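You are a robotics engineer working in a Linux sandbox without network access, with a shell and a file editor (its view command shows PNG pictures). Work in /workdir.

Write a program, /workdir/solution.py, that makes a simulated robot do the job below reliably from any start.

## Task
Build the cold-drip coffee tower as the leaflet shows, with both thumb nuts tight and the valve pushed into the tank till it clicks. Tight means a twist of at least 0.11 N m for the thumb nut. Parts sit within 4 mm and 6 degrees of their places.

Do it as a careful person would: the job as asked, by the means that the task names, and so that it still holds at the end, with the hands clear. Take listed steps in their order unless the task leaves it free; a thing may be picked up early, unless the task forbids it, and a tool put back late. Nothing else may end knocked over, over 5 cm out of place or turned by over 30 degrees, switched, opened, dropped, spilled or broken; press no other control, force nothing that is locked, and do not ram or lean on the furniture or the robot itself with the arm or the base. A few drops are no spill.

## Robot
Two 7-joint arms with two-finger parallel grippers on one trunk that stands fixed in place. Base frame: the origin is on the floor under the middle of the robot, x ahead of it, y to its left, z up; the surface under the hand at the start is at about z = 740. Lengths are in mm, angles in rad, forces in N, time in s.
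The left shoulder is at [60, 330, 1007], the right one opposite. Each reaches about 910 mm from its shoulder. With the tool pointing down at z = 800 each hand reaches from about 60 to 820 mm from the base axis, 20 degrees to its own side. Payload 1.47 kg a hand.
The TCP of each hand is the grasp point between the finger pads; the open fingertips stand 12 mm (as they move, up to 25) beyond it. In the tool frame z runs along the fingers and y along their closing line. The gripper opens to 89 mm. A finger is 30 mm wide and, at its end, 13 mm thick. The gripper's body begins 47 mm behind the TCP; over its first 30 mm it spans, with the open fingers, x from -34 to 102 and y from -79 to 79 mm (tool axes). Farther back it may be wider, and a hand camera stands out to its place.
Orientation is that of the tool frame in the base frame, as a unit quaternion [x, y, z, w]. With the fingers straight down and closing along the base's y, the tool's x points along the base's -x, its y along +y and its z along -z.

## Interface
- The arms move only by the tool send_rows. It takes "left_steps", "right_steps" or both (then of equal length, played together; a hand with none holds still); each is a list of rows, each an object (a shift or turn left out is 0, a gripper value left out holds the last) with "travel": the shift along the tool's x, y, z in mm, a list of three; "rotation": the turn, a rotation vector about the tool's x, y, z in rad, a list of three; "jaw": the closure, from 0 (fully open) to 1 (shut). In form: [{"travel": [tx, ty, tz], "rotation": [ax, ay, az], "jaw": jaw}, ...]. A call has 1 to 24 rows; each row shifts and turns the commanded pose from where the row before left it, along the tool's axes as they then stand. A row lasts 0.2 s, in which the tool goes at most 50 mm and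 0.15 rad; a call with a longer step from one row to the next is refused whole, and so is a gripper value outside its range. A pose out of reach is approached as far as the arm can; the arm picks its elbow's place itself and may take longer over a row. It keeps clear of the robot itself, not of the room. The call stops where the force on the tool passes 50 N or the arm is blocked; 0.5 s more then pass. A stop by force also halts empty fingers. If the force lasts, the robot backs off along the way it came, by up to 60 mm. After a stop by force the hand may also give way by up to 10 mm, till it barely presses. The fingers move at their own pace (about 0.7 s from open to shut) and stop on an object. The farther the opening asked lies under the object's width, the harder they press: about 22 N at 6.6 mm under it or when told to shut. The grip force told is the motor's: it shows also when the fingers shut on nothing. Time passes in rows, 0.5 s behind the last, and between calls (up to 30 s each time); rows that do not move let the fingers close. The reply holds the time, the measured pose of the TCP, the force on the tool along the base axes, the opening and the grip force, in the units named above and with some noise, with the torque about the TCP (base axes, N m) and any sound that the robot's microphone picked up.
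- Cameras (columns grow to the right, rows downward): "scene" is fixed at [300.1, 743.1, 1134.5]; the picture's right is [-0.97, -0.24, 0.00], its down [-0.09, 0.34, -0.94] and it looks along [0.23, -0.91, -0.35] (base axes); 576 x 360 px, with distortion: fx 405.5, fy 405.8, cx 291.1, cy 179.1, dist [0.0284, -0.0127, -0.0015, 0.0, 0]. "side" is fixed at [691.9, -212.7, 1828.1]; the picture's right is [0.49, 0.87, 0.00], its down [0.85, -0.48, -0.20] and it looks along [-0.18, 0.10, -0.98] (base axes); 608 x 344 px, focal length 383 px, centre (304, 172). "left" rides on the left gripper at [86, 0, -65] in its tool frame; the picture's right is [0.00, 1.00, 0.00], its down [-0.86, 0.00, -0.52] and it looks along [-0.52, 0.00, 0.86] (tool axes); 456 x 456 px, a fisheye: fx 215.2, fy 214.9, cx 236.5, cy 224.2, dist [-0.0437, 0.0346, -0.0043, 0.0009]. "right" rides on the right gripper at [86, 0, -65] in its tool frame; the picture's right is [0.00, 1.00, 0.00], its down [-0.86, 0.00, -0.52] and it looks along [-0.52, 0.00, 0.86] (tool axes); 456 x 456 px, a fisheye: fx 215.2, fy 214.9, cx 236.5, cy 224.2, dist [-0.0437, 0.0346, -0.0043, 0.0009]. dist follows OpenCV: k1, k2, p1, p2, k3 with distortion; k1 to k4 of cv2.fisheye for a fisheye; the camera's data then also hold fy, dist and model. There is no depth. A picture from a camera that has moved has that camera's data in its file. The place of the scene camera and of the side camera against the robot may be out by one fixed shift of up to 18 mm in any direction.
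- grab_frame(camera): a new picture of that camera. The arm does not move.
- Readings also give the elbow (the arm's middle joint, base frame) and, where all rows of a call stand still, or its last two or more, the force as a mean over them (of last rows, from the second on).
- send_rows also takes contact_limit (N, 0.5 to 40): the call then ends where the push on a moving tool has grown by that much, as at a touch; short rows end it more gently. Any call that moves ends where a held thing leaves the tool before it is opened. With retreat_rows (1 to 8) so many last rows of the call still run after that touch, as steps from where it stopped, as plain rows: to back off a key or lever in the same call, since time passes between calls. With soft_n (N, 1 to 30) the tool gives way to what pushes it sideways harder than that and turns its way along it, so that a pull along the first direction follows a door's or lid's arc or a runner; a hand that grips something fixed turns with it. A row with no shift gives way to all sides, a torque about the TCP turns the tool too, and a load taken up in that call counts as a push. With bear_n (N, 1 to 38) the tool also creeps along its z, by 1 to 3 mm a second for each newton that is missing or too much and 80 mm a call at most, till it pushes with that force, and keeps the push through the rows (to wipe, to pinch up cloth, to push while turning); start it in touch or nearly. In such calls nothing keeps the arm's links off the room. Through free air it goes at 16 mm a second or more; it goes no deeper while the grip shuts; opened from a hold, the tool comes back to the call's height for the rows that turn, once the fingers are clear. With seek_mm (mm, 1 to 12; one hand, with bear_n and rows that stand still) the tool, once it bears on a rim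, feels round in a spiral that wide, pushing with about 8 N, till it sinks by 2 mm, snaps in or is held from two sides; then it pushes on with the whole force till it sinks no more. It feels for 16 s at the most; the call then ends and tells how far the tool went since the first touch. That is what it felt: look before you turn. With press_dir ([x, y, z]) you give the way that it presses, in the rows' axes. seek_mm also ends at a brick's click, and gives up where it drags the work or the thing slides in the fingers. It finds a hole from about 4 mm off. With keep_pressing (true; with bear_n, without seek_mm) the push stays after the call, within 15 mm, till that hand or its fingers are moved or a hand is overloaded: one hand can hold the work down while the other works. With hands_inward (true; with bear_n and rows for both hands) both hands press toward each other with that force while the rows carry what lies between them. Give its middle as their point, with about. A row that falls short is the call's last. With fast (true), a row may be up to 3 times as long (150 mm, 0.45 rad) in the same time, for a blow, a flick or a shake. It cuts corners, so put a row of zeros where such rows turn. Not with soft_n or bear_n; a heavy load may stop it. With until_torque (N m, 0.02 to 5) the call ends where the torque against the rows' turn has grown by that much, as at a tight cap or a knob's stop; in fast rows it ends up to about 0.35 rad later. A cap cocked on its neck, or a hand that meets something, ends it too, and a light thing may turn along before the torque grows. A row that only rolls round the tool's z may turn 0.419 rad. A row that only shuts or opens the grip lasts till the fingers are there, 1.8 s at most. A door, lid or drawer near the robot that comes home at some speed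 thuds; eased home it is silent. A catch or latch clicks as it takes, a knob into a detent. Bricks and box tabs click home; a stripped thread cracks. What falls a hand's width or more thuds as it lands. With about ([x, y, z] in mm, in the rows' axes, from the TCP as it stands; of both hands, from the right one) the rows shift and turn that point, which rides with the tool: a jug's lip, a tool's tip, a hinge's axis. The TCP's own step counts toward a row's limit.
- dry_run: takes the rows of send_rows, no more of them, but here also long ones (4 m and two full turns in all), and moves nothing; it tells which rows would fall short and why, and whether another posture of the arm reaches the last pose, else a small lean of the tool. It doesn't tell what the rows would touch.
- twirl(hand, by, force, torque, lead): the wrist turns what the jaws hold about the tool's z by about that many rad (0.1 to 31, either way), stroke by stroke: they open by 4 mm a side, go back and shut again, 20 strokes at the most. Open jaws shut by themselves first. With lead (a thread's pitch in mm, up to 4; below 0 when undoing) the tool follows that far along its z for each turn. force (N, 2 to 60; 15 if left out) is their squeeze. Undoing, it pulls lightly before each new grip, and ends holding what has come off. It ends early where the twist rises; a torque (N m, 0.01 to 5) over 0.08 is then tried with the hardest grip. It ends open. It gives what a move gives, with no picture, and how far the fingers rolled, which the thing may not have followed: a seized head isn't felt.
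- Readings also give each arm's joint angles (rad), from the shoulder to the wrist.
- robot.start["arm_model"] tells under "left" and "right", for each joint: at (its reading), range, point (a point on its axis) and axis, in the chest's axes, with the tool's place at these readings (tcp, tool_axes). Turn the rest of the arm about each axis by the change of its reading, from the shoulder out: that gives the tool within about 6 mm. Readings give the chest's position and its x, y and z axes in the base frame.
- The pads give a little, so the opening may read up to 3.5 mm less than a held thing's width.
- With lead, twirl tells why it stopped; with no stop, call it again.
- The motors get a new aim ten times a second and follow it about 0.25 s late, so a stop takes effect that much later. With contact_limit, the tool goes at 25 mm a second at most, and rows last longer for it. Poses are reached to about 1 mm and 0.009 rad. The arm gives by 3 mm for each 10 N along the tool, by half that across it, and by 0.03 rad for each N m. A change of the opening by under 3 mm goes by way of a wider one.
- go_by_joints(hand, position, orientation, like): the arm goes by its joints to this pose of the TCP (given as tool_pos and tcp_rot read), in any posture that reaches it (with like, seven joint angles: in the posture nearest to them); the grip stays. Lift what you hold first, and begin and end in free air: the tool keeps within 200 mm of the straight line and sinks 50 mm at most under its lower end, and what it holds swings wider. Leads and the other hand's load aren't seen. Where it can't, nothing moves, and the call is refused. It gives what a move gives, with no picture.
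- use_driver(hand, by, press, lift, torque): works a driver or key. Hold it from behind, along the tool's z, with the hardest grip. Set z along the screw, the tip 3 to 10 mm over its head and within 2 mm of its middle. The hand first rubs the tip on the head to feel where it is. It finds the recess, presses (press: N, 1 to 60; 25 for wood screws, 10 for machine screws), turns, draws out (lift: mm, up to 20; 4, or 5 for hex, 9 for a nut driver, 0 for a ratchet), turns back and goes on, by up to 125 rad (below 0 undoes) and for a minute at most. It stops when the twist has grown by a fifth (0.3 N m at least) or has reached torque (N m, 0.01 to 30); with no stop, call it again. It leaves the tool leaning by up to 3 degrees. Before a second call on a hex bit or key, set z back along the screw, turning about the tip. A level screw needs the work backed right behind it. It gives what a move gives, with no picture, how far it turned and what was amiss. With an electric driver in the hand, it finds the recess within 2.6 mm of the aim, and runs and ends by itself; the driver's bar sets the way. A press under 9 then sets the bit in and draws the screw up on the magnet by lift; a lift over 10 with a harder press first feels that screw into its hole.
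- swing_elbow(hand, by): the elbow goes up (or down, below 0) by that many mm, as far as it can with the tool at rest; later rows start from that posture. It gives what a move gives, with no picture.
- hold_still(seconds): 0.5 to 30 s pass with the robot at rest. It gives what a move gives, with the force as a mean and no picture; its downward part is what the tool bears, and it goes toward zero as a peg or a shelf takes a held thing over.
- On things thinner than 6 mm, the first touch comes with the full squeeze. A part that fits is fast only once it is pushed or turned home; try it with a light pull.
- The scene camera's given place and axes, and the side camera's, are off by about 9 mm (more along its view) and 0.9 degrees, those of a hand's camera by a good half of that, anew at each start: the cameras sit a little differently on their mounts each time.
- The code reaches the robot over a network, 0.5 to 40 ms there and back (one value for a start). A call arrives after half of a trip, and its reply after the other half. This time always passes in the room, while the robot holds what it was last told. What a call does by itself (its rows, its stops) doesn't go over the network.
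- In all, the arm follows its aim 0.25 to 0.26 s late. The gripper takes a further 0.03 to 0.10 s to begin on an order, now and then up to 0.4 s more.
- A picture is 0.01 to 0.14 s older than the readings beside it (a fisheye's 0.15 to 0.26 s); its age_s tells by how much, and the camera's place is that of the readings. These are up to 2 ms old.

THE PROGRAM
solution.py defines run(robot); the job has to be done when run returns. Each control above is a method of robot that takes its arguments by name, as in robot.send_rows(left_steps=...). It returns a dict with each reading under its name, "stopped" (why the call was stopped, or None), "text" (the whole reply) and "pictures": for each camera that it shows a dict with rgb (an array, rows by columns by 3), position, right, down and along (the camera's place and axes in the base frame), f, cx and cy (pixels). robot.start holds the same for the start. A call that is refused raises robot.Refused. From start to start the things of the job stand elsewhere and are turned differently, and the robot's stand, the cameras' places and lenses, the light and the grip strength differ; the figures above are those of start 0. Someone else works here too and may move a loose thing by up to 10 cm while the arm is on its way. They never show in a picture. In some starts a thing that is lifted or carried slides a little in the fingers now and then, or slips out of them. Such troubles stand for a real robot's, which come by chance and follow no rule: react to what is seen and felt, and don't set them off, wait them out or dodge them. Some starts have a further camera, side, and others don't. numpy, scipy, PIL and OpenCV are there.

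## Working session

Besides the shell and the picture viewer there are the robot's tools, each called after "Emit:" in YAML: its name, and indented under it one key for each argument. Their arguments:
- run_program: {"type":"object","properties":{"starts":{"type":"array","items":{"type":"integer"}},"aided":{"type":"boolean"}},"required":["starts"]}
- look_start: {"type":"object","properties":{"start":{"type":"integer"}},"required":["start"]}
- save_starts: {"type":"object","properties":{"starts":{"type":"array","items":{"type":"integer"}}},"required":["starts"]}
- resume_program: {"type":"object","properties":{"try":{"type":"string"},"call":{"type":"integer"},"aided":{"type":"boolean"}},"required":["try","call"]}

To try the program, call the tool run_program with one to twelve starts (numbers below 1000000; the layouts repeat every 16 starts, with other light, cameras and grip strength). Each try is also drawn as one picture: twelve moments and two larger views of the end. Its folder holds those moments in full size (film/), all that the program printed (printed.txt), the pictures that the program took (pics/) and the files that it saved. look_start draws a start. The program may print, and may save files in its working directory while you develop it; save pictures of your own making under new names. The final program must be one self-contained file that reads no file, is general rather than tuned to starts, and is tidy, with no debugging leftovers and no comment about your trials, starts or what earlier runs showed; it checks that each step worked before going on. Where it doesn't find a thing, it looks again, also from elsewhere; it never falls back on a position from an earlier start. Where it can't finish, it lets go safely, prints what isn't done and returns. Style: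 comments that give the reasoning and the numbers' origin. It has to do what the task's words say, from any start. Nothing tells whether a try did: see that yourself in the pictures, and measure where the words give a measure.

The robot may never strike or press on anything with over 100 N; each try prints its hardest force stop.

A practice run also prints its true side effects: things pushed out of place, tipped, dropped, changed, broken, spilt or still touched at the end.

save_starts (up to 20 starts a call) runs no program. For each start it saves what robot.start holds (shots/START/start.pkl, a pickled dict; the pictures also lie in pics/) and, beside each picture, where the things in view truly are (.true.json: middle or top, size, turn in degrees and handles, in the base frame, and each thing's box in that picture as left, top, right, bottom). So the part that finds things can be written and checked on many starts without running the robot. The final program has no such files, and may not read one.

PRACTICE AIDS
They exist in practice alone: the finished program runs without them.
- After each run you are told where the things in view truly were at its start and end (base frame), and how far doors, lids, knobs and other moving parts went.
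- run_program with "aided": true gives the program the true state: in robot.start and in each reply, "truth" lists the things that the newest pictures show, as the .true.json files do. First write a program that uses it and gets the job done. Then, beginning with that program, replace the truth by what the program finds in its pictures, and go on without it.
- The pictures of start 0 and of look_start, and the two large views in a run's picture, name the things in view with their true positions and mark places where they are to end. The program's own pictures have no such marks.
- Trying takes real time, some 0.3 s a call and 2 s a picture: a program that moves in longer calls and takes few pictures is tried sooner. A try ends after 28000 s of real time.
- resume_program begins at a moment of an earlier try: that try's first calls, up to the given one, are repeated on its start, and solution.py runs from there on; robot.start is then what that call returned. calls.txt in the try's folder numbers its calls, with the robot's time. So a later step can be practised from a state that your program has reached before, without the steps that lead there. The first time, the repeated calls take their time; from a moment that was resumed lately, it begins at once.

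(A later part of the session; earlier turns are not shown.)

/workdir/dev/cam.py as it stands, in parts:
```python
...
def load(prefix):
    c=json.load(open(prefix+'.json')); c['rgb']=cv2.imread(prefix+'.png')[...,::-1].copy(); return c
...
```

Emit:
run_program:
  starts: [25,41]
  aided: true

```text
start 25: the program ran to its end; ended at 622 s after 280 calls; force stops 0; side effects: none; picture: runs/009_start25/film.png
truly, at the start (base frame, mm): drip stand middle [508.0, -64.0, 864.0], turned 8.0 degrees; small carafe middle [432.0, -316.0, 785.0], turned 27.0 degrees; oak shelf middle [590.0, 145.0, 765.0], turned -90.0 degrees; grounds chamber middle [664.0, -241.0, 775.0], turned 175.0 degrees; filter disc middle [449.0, -564.0, 759.0], turned 125.0 degrees; drip spreader middle [538.0, -448.0, 756.0], turned 24.0 degrees; black shelf middle [685.0, 145.0, 765.0], turned -90.0 degrees; water tank middle [569.0, -181.0, 788.0], turned 97.0 degrees; tank lid middle [488.0, 304.0, 749.0], turned 22.0 degrees; thumb nut middle [428.0, 160.0, 757.0], turned 85.0 degrees; thumb nut middle [485.0, 184.0, 757.0], turned 39.0 degrees; drip valve middle [635.0, -445.0, 809.0], turned -90.0 degrees; shelf board middle [575.0, 145.0, 750.0], turned -90.0 degrees; glassware board middle [575.0, -385.0, 762.0], turned -90.0 degrees
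truly, at the end (base frame, mm): drip stand middle [508.0, -60.0, 864.0], turned 7.0 degrees; small carafe middle [509.0, -60.0, 799.0], turned 49.0 degrees; oak shelf middle [507.0, -60.0, 880.0], turned 7.0 degrees; grounds chamber middle [693.0, -218.0, 764.0], turned 144.0 degrees; filter disc middle [601.0, -142.0, 759.0], turned 168.0 degrees; drip spreader middle [704.0, 4.0, 748.0], turned -110.0 degrees; black shelf middle [508.0, -60.0, 970.0], turned 7.0 degrees; water tank middle [507.0, -60.0, 997.0], turned 104.0 degrees; tank lid middle [508.0, -60.0, 1047.0], turned 22.0 degrees; thumb nut middle [573.0, -52.0, 985.0], turned 62.0 degrees; thumb nut middle [442.0, -68.0, 985.0], turned 26.0 degrees; drip valve middle [507.0, -60.0, 1019.0], turned -114.0 degrees; glassware board middle [575.0, -385.0, 762.0], turned -90.0 degrees

  open t 553.8 p [ 507.1  -59.9 1030.5] e [-0.31  0.48 -0.2 ] F [0.0, 0.0, -0.3] T [-0.01, -0.01, 0.0] gap 74.9 0.1 []
  now [507.0, -60.0, 997.0] [209. 306.] 104.0 0 (array([508., -60., 740.]), 7.0)
drip valve grip t 564.1 p [ 635.1 -446.1  873.7] e [ 1.    0.2  -1.28] F [0.0, 0.8, -0.4] T [-0.02, -0.05, -0.02] gap 12.0 28.1 []
go None [ 0.53  0.3   0.02  1.   -0.01  1.84 -1.15] [ 0.46  0.3   0.12  1.   -0.04  1.84 -1.13] [0.  0.5 0. ]
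  hold [  0.   -0.5 126. ] -113.0 1
  try 0 0 0 foot at 216.2 True [-0.1, 0.0, -0.7] [-0.05, -0.02, 0.03] True
  bear 4 t 581.9 p [ 507.7  -60.2 1082.1] e [0. 0. 0.] F [-1.1, -1.5, 3.6] T [-0.03, 0.03, 0.0] gap 12.0 27.9 []
   {'name': 'drip valve', 'centre': [507.0, -60.0, 1019.0], 'size': [12.0, 12.0, 123.0], 'yaw': -113.0, 'tilt': 0, 'foot_top_z': [957.0, 1080.0]}
  bear 7 t 583.5 p [ 507.7  -60.4 1081.8] e [0. 0. 0.] F [-1.3, -1.3, 7.8] T [-0.04, 0.06, -0.01] gap 12.0 28.2 []
   {'name': 'drip valve', 'centre': [507.0, -60.0, 1019.0], 'size': [12.0, 12.0, 123.0], 'yaw': -113.0, 'tilt': 0, 'foot_top_z': [957.0, 1080.0]}
  bear 10 t 585.0 p [ 507.7  -60.4 1081.7] e [0. 0. 0.] F [-1.8, -2.0, 10.2] T [-0.06, 0.11, 0.02] gap 12.0 27.8 []
   {'name': 'drip valve', 'centre': [507.0, -60.0, 1019.0], 'size': [12.0, 12.0, 123.0], 'yaw': -113.0, 'tilt': 0, 'foot_top_z': [957.0, 1080.0]}
  bear 14 t 586.5 p [ 507.6  -60.4 1081.4] e [0. 0. 0.] F [-1.7, -1.5, 13.3] T [-0.01, 0.13, 0.0] gap 12.0 27.9 []
   {'name': 'drip valve', 'centre': [507.0, -60.0, 1019.0], 'size': [12.0, 12.0, 123.0], 'yaw': -113.0, 'tilt': 0, 'foot_top_z': [957.0, 1080.0]}
  bear 18 t 588.1 p [ 507.5  -60.3 1079.9] e [0. 0. 0.] F [-2.9, -2.2, 15.3] T [-0.01, 0.16, 0.02] gap 11.6 27.8 []
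   {'name': 'drip valve', 'centre': [507.0, -60.0, 1019.0], 'size': [12.0, 12.0, 123.0], 'yaw': -114.0, 'tilt': 0, 'foot_top_z': [957.0, 1080.0]}
  open t 589.6 p [ 508.3  -60.1 1079.5] e [ 0.8  0.2 -0.4] F [0.2, -0.4, 0.0] T [-0.02, -0.02, -0.02] gap 40.5 0.0 []
  now [507.0, -60.0, 1019.0] [217. 340.] -114.0 0 (array([508., -60., 740.]), 7.0)
tank lid grip t 601.3 p [487.3 304.7 769. ] e [0.3  0.   0.24] F [-0.7, -0.4, -0.4] T [0.0, 0.0, 0.01] gap 57.8 27.7 []
  hold [-0.2  0.9 28.6] 22.0 0
  try 0 0 0 foot at 299.5 False [-0.5, 1.2, 2.1] [0.03, 0.03, 0.02] False
  open t 617.6 p [ 507.8  -59.2 1065.9] e [0.4 0.3 0.3] F [0.7, 1.4, 0.5] T [0.01, 0.03, -0.01] gap 71.8 0.1 []
  now [508.0, -60.0, 1047.0] [299. 316.] 22.0 0 (array([508., -60., 740.]), 7.0)
real 698.8250422477722

start 41: the program ran to its end; ended at 1771 s after 1464 calls; force stops 0; side effects: tower carafe broken; picture: runs/009_start41/film.png
truly, at the start (base frame, mm): drip stand middle [508.0, -64.0, 864.0], turned 8.0 degrees; small carafe middle [432.0, -316.0, 785.0], turned 27.0 degrees; oak shelf middle [590.0, 145.0, 765.0], turned -90.0 degrees; grounds chamber middle [664.0, -241.0, 775.0], turned 175.0 degrees; filter disc middle [449.0, -564.0, 759.0], turned 125.0 degrees; drip spreader middle [538.0, -448.0, 756.0], turned 24.0 degrees; black shelf middle [685.0, 145.0, 765.0], turned -90.0 degrees; water tank middle [569.0, -181.0, 788.0], turned 97.0 degrees; tank lid middle [488.0, 304.0, 749.0], turned 22.0 degrees; thumb nut middle [428.0, 160.0, 757.0], turned 85.0 degrees; thumb nut middle [485.0, 184.0, 757.0], turned 39.0 degrees; drip valve middle [635.0, -445.0, 809.0], turned -90.0 degrees; shelf board middle [575.0, 145.0, 750.0], turned -90.0 degrees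; glassware board middle [575.0, -385.0, 762.0], turned -90.0 degrees
truly, at the end (base frame, mm): drip stand middle [508.0, -61.0, 864.0], turned 9.0 degrees; small carafe middle [-8645.0, 2935.0, -59965.0], turned 24.0 degrees; oak shelf middle [509.0, -61.0, 880.0], turned 9.0 degrees; grounds chamber middle [509.0, -61.0, 885.0], turned -154.0 degrees; filter disc middle [508.0, -62.0, 890.0], turned 158.0 degrees; drip spreader middle [509.0, -62.0, 921.0], turned 48.0 degrees; black shelf middle [507.0, -62.0, 970.0], turned 9.0 degrees; water tank middle [507.0, -62.0, 997.0], turned 106.0 degrees; tank lid middle [508.0, -62.0, 1047.0], turned 21.0 degrees; thumb nut middle [573.0, -51.0, 985.0], turned 67.0 degrees; thumb nut middle [443.0, -71.0, 985.0], turned 22.0 degrees; drip valve middle [507.0, -62.0, 1019.0], turned -114.0 degrees; glassware board middle [575.0, -385.0, 762.0], turned -90.0 degrees
, -1.1, -1.8] [-0.02, -0.03, -0.01] False
  try 3 -1.2 -0.2 foot at 209.4 True [0.0, 0.2, 0.0] [-0.02, 0.01, 0.03] False
  open t 1705.2 p [ 506.6  -61.5 1032.3] e [0. 0. 0.] F [0.8, 0.3, 0.0] T [-0.03, 0.0, 0.03] gap 75.3 0.1 []
  now [507.0, -61.0, 997.0] [209. 306.] 106.0 0 (array([508., -61., 740.]), 9.0)
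drip valve grip t 1715.3 p [ 634.3 -444.7  873.4] e [0.4  0.9  0.52] F [0.1, 0.3, 0.5] T [0.0, -0.02, -0.04] gap 11.9 24.1 []
  hold [ -0.2  -2.1 124.6] -114.0 1
  try 0 0 0 foot at 216.8 True [-0.3, 0.7, 0.3] [0.01, -0.03, -0.01] True
  bear 4 t 1732.5 p [ 507.4  -63.  1081.4] e [0. 0. 0.] F [-1.1, 0.2, 3.8] T [-0.04, 0.07, 0.0] gap 11.6 23.7 []
   {'name': 'drip valve', 'centre': [507.0, -62.0, 1019.0], 'size': [12.0, 12.0, 123.0], 'yaw': -114.0, 'tilt': 0, 'foot_top_z': [957.0, 1080.0]}
  bear 7 t 1734.0 p [ 507.4  -63.  1081.4] e [0. 0. 0.] F [-1.7, -0.1, 6.8] T [-0.08, 0.14, 0.02] gap 11.6 23.8 []
   {'name': 'drip valve', 'centre': [507.0, -62.0, 1019.0], 'size': [12.0, 12.0, 123.0], 'yaw': -114.0, 'tilt': 0, 'foot_top_z': [957.0, 1080.0]}
  bear 10 t 1735.5 p [ 507.4  -63.1 1081.3] e [0. 0. 0.] F [-2.2, 0.0, 8.9] T [-0.09, 0.16, 0.01] gap 11.6 24.2 []
   {'name': 'drip valve', 'centre': [507.0, -62.0, 1019.0], 'size': [12.0, 12.0, 123.0], 'yaw': -114.0, 'tilt': 0, 'foot_top_z': [957.0, 1080.0]}
  bear 14 t 1737.1 p [ 507.5  -63.  1081.3] e [0. 0. 0.] F [-2.5, -0.2, 13.4] T [-0.09, 0.16, 0.0] gap 11.6 24.0 []
   {'name': 'drip valve', 'centre': [507.0, -62.0, 1019.0], 'size': [12.0, 12.0, 123.0], 'yaw': -114.0, 'tilt': 0, 'foot_top_z': [957.0, 1080.0]}
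  bear 18 t 1738.6 p [ 507.3  -62.7 1077.9] e [0. 0. 0.] F [-4.0, -0.6, 14.4] T [-0.05, 0.18, -0.02] gap 11.6 23.7 []
   {'name': 'drip valve', 'centre': [507.0, -62.0, 1019.0], 'size': [12.0, 12.0, 123.0], 'yaw': -114.0, 'tilt': 0, 'foot_top_z': [957.0, 1080.0]}
  open t 1740.1 p [ 507.2  -62.7 1078. ] e [-0.1  0.   0.1] F [-0.2, 0.0, -0.2] T [0.02, 0.0, 0.04] gap 40.4 0.0 []
  now [507.0, -62.0, 1019.0] [217. 340.] -114.0 0 (array([508., -61., 740.]), 9.0)
tank lid grip t 1752.3 p [487.8 303.4 768.4] e [0.9  0.7  0.34] F [-0.3, 0.3, 0.0] T [-0.04, -0.01, 0.0] gap 57.7 23.6 []
  hold [-0.4 -1.2 28.9] 21.0 0
  try 0 0 0 foot at 298.7 False [0.3, 0.3, 1.0] [0.0, 0.05, 0.01] False
  open t 1766.7 p [ 507.3  -62.7 1065.5] e [ 0.2 -0.4 -0.4] F [-0.4, -0.1, 0.3] T [0.0, 0.01, -0.04] gap 72.0 0.1 []
  now [508.0, -62.0, 1047.0] [299. 316.] 21.0 0 (array([508., -61., 740.]), 9.0)
real 1927.5182602405548
```

```bash
cd /workdir; ls runs
```

```text
002_start0
003_start0
004_start0
005_start9
006_start9
007_start25
008_start25
009_start25
009_start41
```

```bash
cd /workdir; cut -c1-250 runs/009_start25/printed.txt | head -52 | sed 's/stopped in row.*//'; echo ======; cut -c1-220 runs/009_start41/printed.txt | sed 's/stopped in row.*//' | grep -v "try [1-9]" | head -50; grep -c try runs/009_start41/printed.txt
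```

```text
small carafe grip t 12.0 p [ 432.5 -315.6  817.4] e [ 0.7  -0.1  -1.58] F [-0.1, 0.1, 0.4] T [-0.01, -0.04, -0.02] gap 56.2 26.9 []
  hold [ 0.5  0.6 69.2] 50.0 1
  try 0 0 0 foot at 22.4 True [0.3, -0.1, -0.7] [0.02, -0.03, 0.0] False
  open t 24.6 p [508.8 -63.6 831.6] e [ 0.  -0.1  0. ] F [0.3, -0.2, -0.1] T [0.0, 0.04, -0.01] gap 68.1 0.1 []
  now [509.0, -64.0, 799.0] [22. 97.] 50.0 0 (array([508., -64., 740.]), 8.0)
oak shelf grip t 37.9 p [590.1 129.2 779. ] e [-0.1   0.8  -0.06] F [-0.5, 0.7, -0.1] T [-0.01, -0.02, 0.0] gap 58.2 27.5 []
  hold [15.8  2.3 27. ] 8.0 3
  try 0 0 0 foot at 134.8 False [1.1, 1.1, 0.8] [0.03, -0.06, 0.01] False
  open t 56.7 p [523.  -62.9 901.6] e [-0.8 -0.9  1.6] F [0.1, 0.4, 0.4] T [-0.01, -0.03, -0.03] gap 68.4 0.0 []
  now [508.0, -64.0, 880.0] [135. 146.] 8.0 0 (array([508., -64., 740.]), 8.0)
grounds chamber grip t 74.8 p [ 663.8 -240.9  810.4] e [ 0.1  -0.7   0.59] F [-0.3, -0.6, -0.2] T [0.0, 0.01, 0.0] gap 39.1 27.9 []
  hold [-184.7  153.4  409.8] 144.0 72
  try 0 0 0 foot at 108.5 False [-1.6, 0.2, 0.2] [0.0, -0.04, -0.01] False
  open t 86.3 p [ 366.    51.5 1258.2] e [-0.2 -0.2  0.4] F [0.0, 0.4, -0.5] T [0.0, 0.0, 0.01] gap 49.6 0.0 []
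  now [693.0, -218.0, 764.0] [-21.  70.] 144.0 72 (array([508., -64., 740.]), 8.0)
filter disc grip t 100.7 p [ 449.6 -564.5  793.9] e [ 0.4   0.7  -0.68] F [-0.3, -0.7, -1.1] T [0.0, -0.01, -0.01] gap 12.1 28.3 []
  hold [ 0.  -0.9 53.7] 148.0 0
  try 0 0 0 foot at 151.7 False [-0.6, -0.9, 0.5] [0.05, 0.0, -0.02] False
  open t 114.7 p [ 601.4 -142.4  945.6] e [ 0.4 -1.1 -0.1] F [0.1, -0.5, 0.3] T [0.0, 0.0, 0.0] gap 19.3 0.1 ['heard: thud']
  now [601.0, -142.0, 759.0] [ 0. 38.] 168.0 0 (array([508., -64., 740.]), 8.0)
go None [-0.25  0.04  0.01  1.78 -0.    1.32 -2.34] [-0.11  0.04 -0.13  1.78  0.    1.32 -2.34] [ 0.6  1.2 -0.3]
drip spreader grip t 127.6 p [ 538.  -448.2  778.7] e [ 0.2   0.4  -0.25] F [0.1, 0.6, -1.5] T [-0.03, 0.01, 0.03] gap 41.4 27.8 []
  hold [ 0.2 -0.4 30.6] 46.0 2
  try 0 0 0 foot at 171.7 False [-0.7, -0.9, -0.3] [-0.01, 0.0, 0.02] False
  open t 139.0 p [ 600.6 -139.9  942.3] e [-0.3 -0.1  0.7] F [0.2, 0.0, -0.1] T [0.02, -0.01, 0.02] gap 53.6 0.0 []
  now [704.0, 4.0, 748.0] [ 0. 17.] -110.0 180 (array([508., -64., 740.]), 8.0)
black shelf grip t 156.1 p [684.9 145.5 778.5] e [0.2  0.4  0.64] F [0.2, 0.2, 0.0] T [0.01, -0.02, 0.0] gap 58.1 27.9 []
  hold [-0.1  0.1 18.7] 8.0 0
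  try 0 0 0 foot at 224.7 False [0.1, -0.2, 2.4] [0.0, 0.17, 0.01] False
  open t 168.9 p [507.4 -64.4 982.2] e [-0.4 -0.2  0.5] F [0.1, 0.8, 0.3] T [-0.01, -0.01, -0.01] gap 70.1 0.0 []
  now [508.0, -64.0, 970.0] [225. 236.] 8.0 0 (array([508., -64., 740.]), 8.0)
thumb nut grip t 180.6 p [428.5 159.7 776.4] e [0.4  0.2  0.36] F [-0.7, 0.9, 0.1] T [-0.02, 0.01, -0.03] gap 25.0 27.7 []
  hold [-0.1 -0.2 28.5] 85.0 0
  try 0 0 0 foot at 241.8 True [-1.9, 0.4, -0.1] [0.0, 0.03, -0.01] False
  twirl t 250.0 p [ 574.3  -53.7 1007.1] e [0. 0. 0.] F [-0.2, -1.2, 0.0] T [-0.02, 0.02, -0.03] gap 38.2 0.0 ['fingers rolled: 14.992', 'strokes: 7']
   {'name': 'thumb nut', 'centre': [574.0, -54.0, 989.0], 'size': [25.0, 25.0, 18.0], 'yaw': -56.0, 'tilt': 0, 'foot_top_z': [980.0, 998.0]} (array([509., -62., 740.]), 7.0)
  twirl t 300.9 p [ 574.9  -53.8 1005.1] e [0. 0. 0.] F [0.1, -0.2, -0.8] T [-0.04, 0.02, -0.02] gap 37.5 0.1 ['fingers rolled: 14.992', 'strokes: 6']
   {'name': 'thumb nut', 'centre': [575.0, -54.0, 986.0], 'size': [25.0, 25.0, 18.0], 'yaw': 157.0, 'tilt': 0, 'foot_top_z': [977.0, 995.0]} (array([509., -62., 740.]), 7.0)
  twirl t 345.1 p [ 575.2  -54.  1003.4] e [0. 0. 0.] F [0.2, 0.1, 0.5] T [-0.01, -0.01, 0.02] gap 37.5 0.0 ['fingers rolled: 7.4', 'strokes: 5', 'stopped: the twist at the wrist rose to the torque asked for']
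   {'name': 'thumb nut', 'centre': [574.0, -54.0, 985.0], 'size': [25.0, 25.0, 18.0], 'yaw': 63.0, 'tilt': 0, 'foot_top_z': [976.0, 994.0]} (array([509., -63., 740.]), 8.0)
  open t 346.1 p [ 575.2  -54.  1003.4] e [0. 0. 0.] F [0.4, 0.5, 0.7] T [-0.01, 0.0, 0.01] gap 44.9 0.1 []
  now [574.0, -54.0, 985.0] [236. 254.] 63.0 0 (array([509., -63., 740.]), 8.0)
thumb nut grip t 356.9 p [485.2 183.4 775.6] e [-0.8  -0.3   0.36] F [0.1, -0.8, -0.3] T [0.03, 0.01, -0.04] gap 24.8 28.4 []
  hold [ 0.2 -0.7 27.7] 43.0 0
  try 0 0 0 foot at 241.7 False [-0.8, -2.9, 0.2] [-0.04, 0.03, -0.04] False
  twirl t 425.9 p [ 441.4  -68.  1007.8] e [0. 0. 0.] F [0.6, 0.7, -1.0] T [-0.03, -0.01, 0.01] gap 37.4 0.1 ['fingers rolled: 14.992', 'strokes: 7']
   {'name': 'thumb nut', 'centre': [442.0, -68.0, 989.0], 'size': [25.0, 25.0, 18.0], 'yaw': -95.0, 'tilt': 0, 'foot_top_z': [980.0, 998.0]} (array([507., -61., 740.]), 6.0)
  twirl t 475.8 p [ 441.7  -67.8 1006.1] e [0. 0. 0.] F [0.7, 0.3, -0.3] T [0.01, 0.0, -0.01] gap 37.4 0.0 ['fingers rolled: 14.992', 'strokes: 6']
   {'name': 'thumb nut', 'centre': [442.0, -68.0, 986.0], 'size': [25.0, 25.0, 18.0], 'yaw': 126.0, 'tilt': 0, 'foot_top_z': [977.0, 995.0]} (array([507., -61., 740.]), 6.0)
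  twirl t 520.1 p [ 440.9  -67.4 1005.4] e [0. 0. 0.] F [-0.4, -0.1, 0.3] T [0.0, 0.04, -0.01] gap 37.4 0.1 ['fingers rolled: 7.575', 'strokes: 5', 'stopped: the twist at the wrist rose to the torque asked for']
   {'name': 'thumb nut', 'centre': [441.0, -67.0, 985.0], 'size': [25.0, 25.0, 18.0], 'yaw': 25.0, 'tilt': 0, 'foot_top_z': [976.0, 994.0]} (array([507., -60., 740.]), 6.0)
  open t 521.1 p [ 440.9  -67.4 1005.4] e [0. 0. 0.] F [0.3, -0.8, 0.2] T [0.01, -0.02, 0.0] gap 44.8 0.1 []
======
small carafe grip t 10.5 p [ 432.  -315.9  817.8] e [-0.9   0.1  -0.09] F [0.3, -1.1, 0.0] T [0.01, -0.03, -0.01] gap 56.2 23.2 []
  hold [ 9153.5 -2999.6 61140.2] 24.0 21
  try 0 0 0 foot at -60673.1 False [-0.6, -0.4, -0.3] [0.03, 0.03, -0.01] False
  open t 1168.0 p [-302.9 -527.5 1207.1] e [0. 0. 0.] F [0.1, -0.4, 0.8] T [0.0, 0.0, 0.02] gap 68.0 0.1 []
  now [-8645.0, 2935.0, -59965.0] [-60750. -60660.] 24.0 21 (array([508., -64., 740.]), 8.0)
oak shelf grip t 1185.7 p [589.8 129.8 779.8] e [-0.    0.3   0.44] F [0.4, 0.1, 0.0] T [-0.02, -0.03, -0.01] gap 58.1 23.6 []
  hold [15.3  2.1 19.8] 8.0 0
  try 0 0 0 foot at 134.9 False [-0.6, -0.6, 1.5] [0.0, 0.12, -0.05] False
  open t 1204.8 p [523.5 -61.3 894.7] e [0.5 1.1 1.9] F [-0.4, 0.0, -0.1] T [0.02, 0.0, 0.0] gap 68.3 0.1 []
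  now [508.0, -64.0, 880.0] [135. 146.] 8.0 0 (array([508., -64., 740.]), 8.0)
grounds chamber grip t 1222.5 p [ 664.  -240.7  809. ] e [-0.8  -0.6   0.39] F [0.1, 0.0, -0.4] T [-0.02, 0.02, 0.0] gap 39.4 23.9 []
  hold [-0.4  0.1 69.6] -162.0 0
  try 0 0 0 foot at 112.5 True [0.4, 0.3, -1.1] [0.02, -0.01, -0.02] False
  open t 1242.1 p [506.7 -63.  921.8] e [ 0.   0.  -0.1] F [0.5, -0.3, 0.3] T [-0.01, 0.0, -0.01] gap 49.5 0.1 []
  now [507.0, -63.0, 885.0] [110. 180.] -161.0 0 (array([508., -64., 740.]), 8.0)
filter disc grip t 1256.5 p [ 449.5 -563.9  793. ] e [-0.5  -0.1  -1.18] F [0.6, 0.1, 0.5] T [-0.02, -0.01, -0.01] gap 12.1 24.1 []
  hold [-0.1 -0.2 53.3] 148.0 0
  try 0 0 0 foot at 152.1 False [0.3, -1.2, -0.7] [0.02, -0.01, -0.05] False
  open t 1268.5 p [505.5 -62.5 945.4] e [-0.2 -0.6  0.1] F [0.3, -0.4, 0.0] T [0.0, -0.03, 0.02] gap 19.8 0.1 []
  now [505.0, -63.0, 890.0] [131. 169.] 156.0 0 (array([508., -64., 740.]), 8.0)
go None [-0.25  0.04  0.01  1.78 -0.    1.32 -2.34] [ 0.02  0.05 -0.26  1.77  0.01  1.32 -2.34] [0.8 1.4 0.1]
drip spreader grip t 1280.9 p [ 538.  -447.9  779.9] e [-0.7   0.7   0.45] F [0.0, -0.4, 0.5] T [0.02, 0.04, 0.0] gap 41.3 24.1 []
  hold [ 0.1  0.2 31.9] 47.0 0
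  try 0 0 0 foot at 172.7 False [-1.2, -0.3, 3.6] [0.0, -0.04, -0.01] False
  open t 1293.1 p [507.2 -64.3 943. ] e [ 0.6 -0.   0.1] F [0.3, 0.3, 0.1] T [-0.01, -0.02, -0.01] gap 53.4 0.1 []
  now [507.0, -64.0, 921.0] [173. 190.] 47.0 0 (array([508., -64., 740.]), 8.0)
black shelf grip t 1306.3 p [684.7 144.8 777.3] e [ 0.3  -0.1  -0.53] F [0.1, 0.8, -0.2] T [0.02, -0.03, 0.01] gap 57.9 24.1 []
  hold [ 0.9 -0.3 17.6] 8.0 0
  try 0 0 0 foot at 224.6 False [2.8, -0.6, 1.6] [0.01, 0.06, -0.02] False
  open t 1317.6 p [507.4 -64.5 980. ] e [-0.1 -0.6 -0.6] F [-0.1, 0.1, -0.5] T [-0.01, 0.01, 0.02] gap 69.9 0.0 []
  now [507.0, -65.0, 970.0] [225. 236.] 8.0 0 (array([508., -64., 740.]), 8.0)
thumb nut grip t 1329.5 p [428.8 159.7 775.5] e [ 0.   -0.4   0.06] F [0.1, -0.1, -0.1] T [-0.01, 0.01, 0.01] gap 24.9 24.2 []
  hold [-0.3 -0.5 27.5] 84.0 0
  try 0 0 0 foot at 241.7 True [-0.5, 1.2, -1.5] [0.0, 0.05, 0.01] False
  twirl t 1400.4 p [ 573.6  -54.4 1007.6] e [0. 0. 0.] F [0.6, -0.3, 0.0] T [-0.01, -0.01, 0.03] gap 37.8 0.0 ['fingers rolled: 14.992', 'strokes: 7']
   {'name': 'thumb nut', 'centre': [573.0, -54.0, 989.0], 'size': [25.0, 25.0, 18.0], 'yaw': -58.0, 'tilt': 0, 'foot_top_z': [980.0, 998.0]} (array([508., -64., 740.]), 8.0)
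  twirl t 1451.4 p [ 573.5  -54.  1005.2] e [0. 0. 0.] F [-0.3, 0.3, -0.3] T [0.02, 0.0, 0.0] gap 37.7 0.1 ['fingers rolled: 14.992', 'strokes: 6']
   {'name': 'thumb nut', 'centre': [574.0, -54.0, 986.0], 'size': [25.0, 25.0, 18.0], 'yaw': 156.0, 'tilt': 0, 'foot_top_z': [977.0, 995.0]} (array([508., -63., 740.]), 8.0)
  twirl t 1495.7 p [ 574.8  -54.6 1004.1] e [0. 0. 0.] F [-0.6, 0.2, 0.2] T [0.02, 0.01, -0.02] gap 37.7 0.2 ['fingers rolled: 7.592', 'strokes: 5', 'stopped: the twist at the wrist rose to the torque asked for']
   {'name': 'thumb nut', 'centre': [574.0, -54.0, 985.0], 'size': [25.0, 25.0, 18.0], 'yaw': 66.0, 'tilt': 0, 'foot_top_z': [976.0, 994.0]} (array([509., -64., 740.]), 8.0)
  open t 1496.7 p [ 574.8  -54.6 1004.1] e [0. 0. 0.] F [0.5, -0.2, 0.3] T [0.0, 0.0, 0.03] gap 44.7 0.0 []
  now [574.0, -54.0, 985.0] [236. 254.] 66.0 0 (array([509., -64., 740.]), 8.0)
thumb nut grip t 1507.0 p [485.6 183.6 775.7] e [ 0.8  -1.6  -0.74] F [-0.2, 0.2, 0.4] T [0.02, -0.02, -0.01] gap 24.8 24.1 []
  hold [-0.5 -0.5 28.1] 40.0 1
  try 0 0 0 foot at 241.6 False [-0.5, 0.6, -0.7] [-0.02, -0.02, -0.02] False
  twirl t 1575.0 p [ 443.2  -72.5 1006.7] e [0. 0. 0.] F [0.5, 0.5, 0.2] T [-0.01, 0.02, 0.0] gap 37.2 0.1 ['fingers rolled: 14.992', 'strokes: 7']
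   {'name': 'thumb nut', 'centre': [443.0, -72.0, 989.0], 'size': [25.0, 25.0, 18.0], 'yaw': -95.0, 'tilt': 0, 'foot_top_z': [980.0, 998.0]} (array([508., -63., 740.]), 8.0)
  twirl t 1624.9 p [ 442.3  -71.9 1004.6] e [0. 0. 0.] F [0.5, 0.6, 0.0] T [-0.04, -0.02, 0.02] gap 37.2 0.0 ['fingers rolled: 14.992', 'strokes: 6']
   {'name': 'thumb nut', 'centre': [442.0, -72.0, 986.0], 'size': [25.0, 25.0, 18.0], 'yaw': 126.0, 'tilt': 0, 'foot_top_z': [977.0, 995.0]} (array([507., -62., 740.]), 8.0)
  twirl t 1669.3 p [ 441.7  -71.6 1002.7] e [0. 0. 0.] F [0.1, -0.3, -0.7] T [-0.03, 0.01, 0.01] gap 37.2 0.1 ['fingers rolled: 8.029', 'strokes: 5', 'stopped: the twist at the wrist rose to the torque asked for']
16
```

View /workdir/runs/009_start41/film.png

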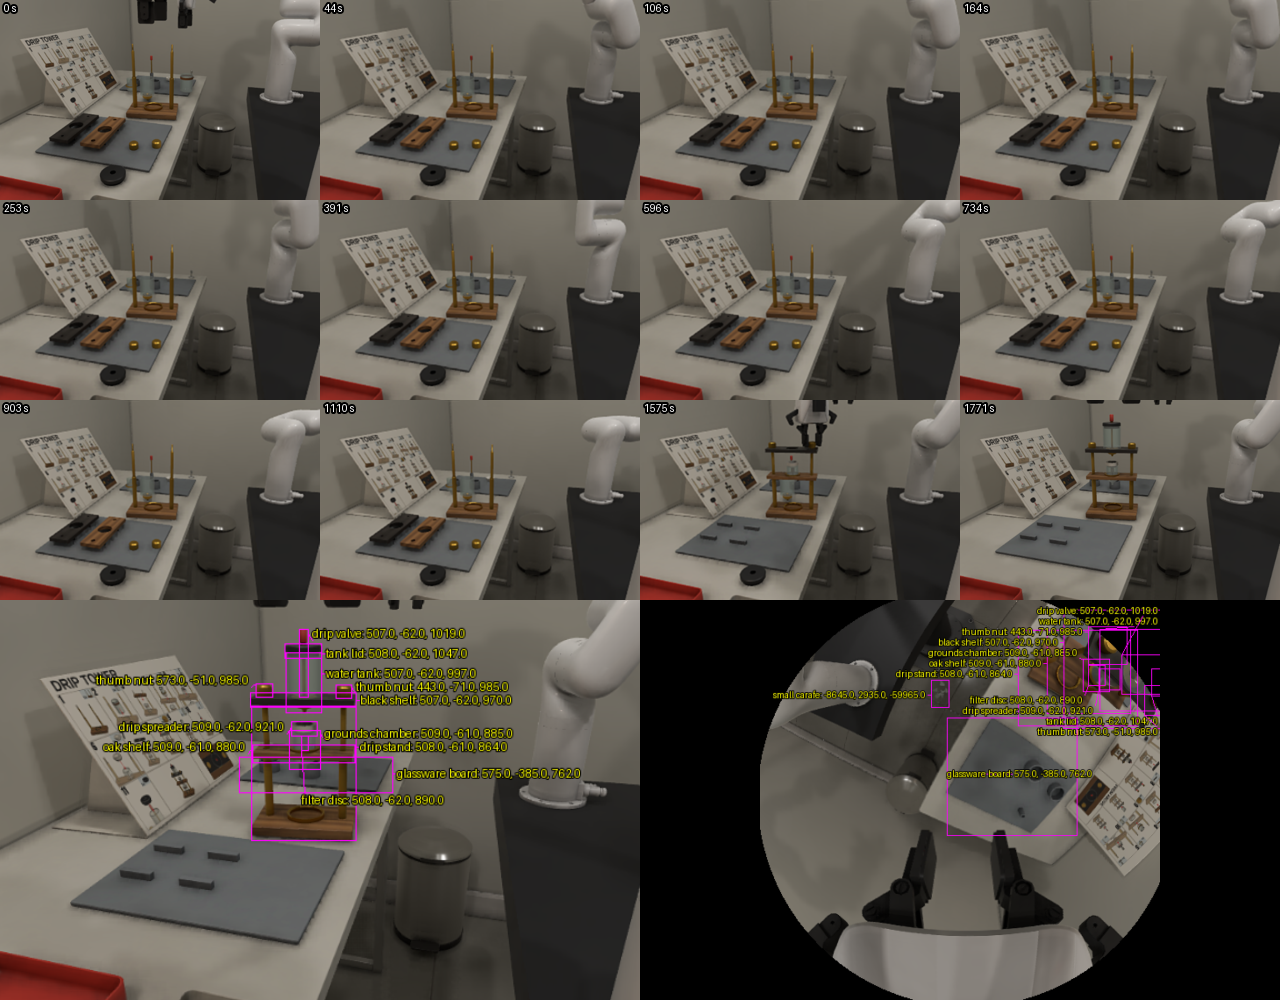

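```bash
cd /workdir; head -16 runs/009_start41/calls.txt; ls runs/009_start41/film; sed -n 40,62p runs/009_start25/calls.txt;  python - <<'E'
import cv2,glob,pickle,numpy as np
ims=[]
for f in ['runs/009_start41/snap_000_carafe_pre.pkl','runs/009_start41/snap_001_carafe_own.pkl','runs/009_start25/snap_010_chamber_pre.pkl','runs/009_start25/snap_011_chamber_own.pkl']:
    r=pickle.load(open(f,'rb')); c=list(r['pictures'].values())[0]
    im=c['rgb'][...,::-1].copy(); cv2.putText(im,f.split('snap_')[1][:-4],(5,20),0,.6,(0,255,255),2); ims.append(im)
    print(f,r['text'][:300],{k:v for k,v in r['readings'].items() if k.startswith('right') and 'joint' not in k},[t for t in r['truth'] if 'cara' in t['name'] or 'cham' in t['name']])
ims2=[cv2.resize(cv2.imread(f),(608,380)) for f in sorted(glob.glob('runs/009_start41/film/*'))[:3]]
cv2.imwrite('view/a.png',np.vstack([np.hstack(ims),np.hstack(ims2)]))
E
```

```text
1 1.6 s go_by_joints
2 3.1 s go_by_joints
3 4.5 s go_by_joints
4 5.6 s send_rows
5 7.3 s send_rows
6 7.4 s grab_frame
7 8.3 s send_rows
8 9.1 s send_rows
9 10.5 s send_rows
10 12.5 s send_rows
11 14.0 s go_by_joints
12 16.1 s go_by_joints
13 16.1 s grab_frame
14 17.8 s send_rows
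15 18.9 s send_rows
16 20.7 s send_rows
00_0s.png
01_44s.png
02_106s.png
03_164s.png
04_253s.png
05_391s.png
06_596s.png
07_734s.png
08_903s.png
09_1110s.png
10_1575s.png
11_1771s.png
40 46.2 s send_rows
41 46.3 s grab_frame
42 51.6 s send_rows
43 55.8 s send_rows
44 55.8 s grab_frame
45 56.7 s send_rows
46 58.4 s send_rows
47 58.4 s grab_frame
48 60.9 s go_by_joints
49 63.2 s go_by_joints
50 64.5 s go_by_joints
51 66.6 s go_by_joints
52 68.2 s send_rows
53 70.1 s send_rows
54 70.2 s grab_frame
55 71.1 s send_rows
56 71.8 s send_rows
57 72.6 s send_rows
58 73.3 s send_rows
59 74.8 s send_rows
60 76.7 s send_rows
61 78.7 s go_by_joints
62 78.8 s grab_frame
runs/009_start41/snap_000_carafe_pre.pkl taken {'right_tool_pos': [430.1, -314.7, 876.4], 'right_tcp_rot': [0.5, 0.866, -0.001, -0.002], 'right_force': [-0.1, 0.3, 0.0], 'right_torque': [0.02, 0.0, 0.01], 'right_finger_gap': 68.0, 'right_grasp_force': 0.1, 'right_elbow': [54.4, -339.1, 1302.2], 'right_mean force': [0.18, 0.07, -0.18]} [{'name': 'small carafe', 'centre': [432.0, -316.0, 785.0], 'size': [56.0, 56.0, 75.0], 'yaw': 27.0, 'tilt': 0, 'foot_top_z': [748.0, 823.0]}, {'name': 'grounds chamber', 'centre': [664.0, -241.0, 775.0], 'size': [52.0, 52.0, 70.0], 'yaw': 175.0, 'tilt': 0, 'foot_top_z': [740.0, 810.0]}]
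runs/009_start41/snap_001_carafe_own.pkl taken {'right_tool_pos': [508.5, -64.6, 1130.2], 'right_tcp_rot': [0.318, 0.948, 0.002, 0.001], 'right_force': [-0.3, 0.2, 0.2], 'right_torque': [-0.02, 0.0, 0.01], 'right_finger_gap': 0.1, 'right_grasp_force': 18.6, 'right_elbow': [151.3, -278.2, 1287.3], 'right_mean force': [0.01, -0.23, 0.14]} [{'name': 'small carafe', 'centre': [-8645.0, 2935.0, -59965.0], 'size': [56.0, 56.0, 75.0], 'yaw': 24.0, 'tilt': 21, 'foot_top_z': [-60010.0, -59920.0]}, {'name': 'grounds chamber', 'centre': [664.0, -241.0, 775.0], 'size': [52.0, 52.0, 70.0], 'yaw': 175.0, 'tilt': 0, 'foot_top_z': [740.0, 810.0]}]
runs/009_start25/snap_010_chamber_pre.pkl taken {'right_tool_pos': [665.0, -240.0, 868.4], 'right_tcp_rot': [0.5, 0.866, 0.0, -0.002], 'right_force': [0.5, -0.4, -0.2], 'right_torque': [0.0, 0.0, 0.0], 'right_finger_gap': 50.1, 'right_grasp_force': 0.1, 'right_elbow': [259.5, -306.0, 1225.9], 'right_mean force': [-0.02, 0.04, 0.04]} [{'name': 'small carafe', 'centre': [509.0, -64.0, 799.0], 'size': [56.0, 56.0, 75.0], 'yaw': 50.0, 'tilt': 0, 'foot_top_z': [762.0, 837.0]}, {'name': 'grounds chamber', 'centre': [664.0, -241.0, 775.0], 'size': [52.0, 52.0, 70.0], 'yaw': 175.0, 'tilt': 0, 'foot_top_z': [740.0, 810.0]}]
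runs/009_start25/snap_011_chamber_own.pkl taken {'right_tool_pos': [508.3, -64.6, 1128.8], 'right_tcp_rot': [0.319, 0.948, -0.001, -0.001], 'right_force': [-0.5, 0.1, 0.5], 'right_torque': [0.0, -0.01, -0.02], 'right_finger_gap': 0.1, 'right_grasp_force': 22.9, 'right_elbow': [154.4, -278.7, 1283.5], 'right_mean force': [-0.15, -0.05, 0.17]} [{'name': 'small carafe', 'centre': [509.0, -64.0, 799.0], 'size': [56.0, 56.0, 75.0], 'yaw': 50.0, 'tilt': 0, 'foot_top_z': [762.0, 837.0]}, {'name': 'grounds chamber', 'centre': [693.0, -218.0, 764.0], 'size': [52.0, 52.0, 70.0], 'yaw': 144.0, 'tilt': 72, 'foot_top_z': [719.0, 810.0]}]
```

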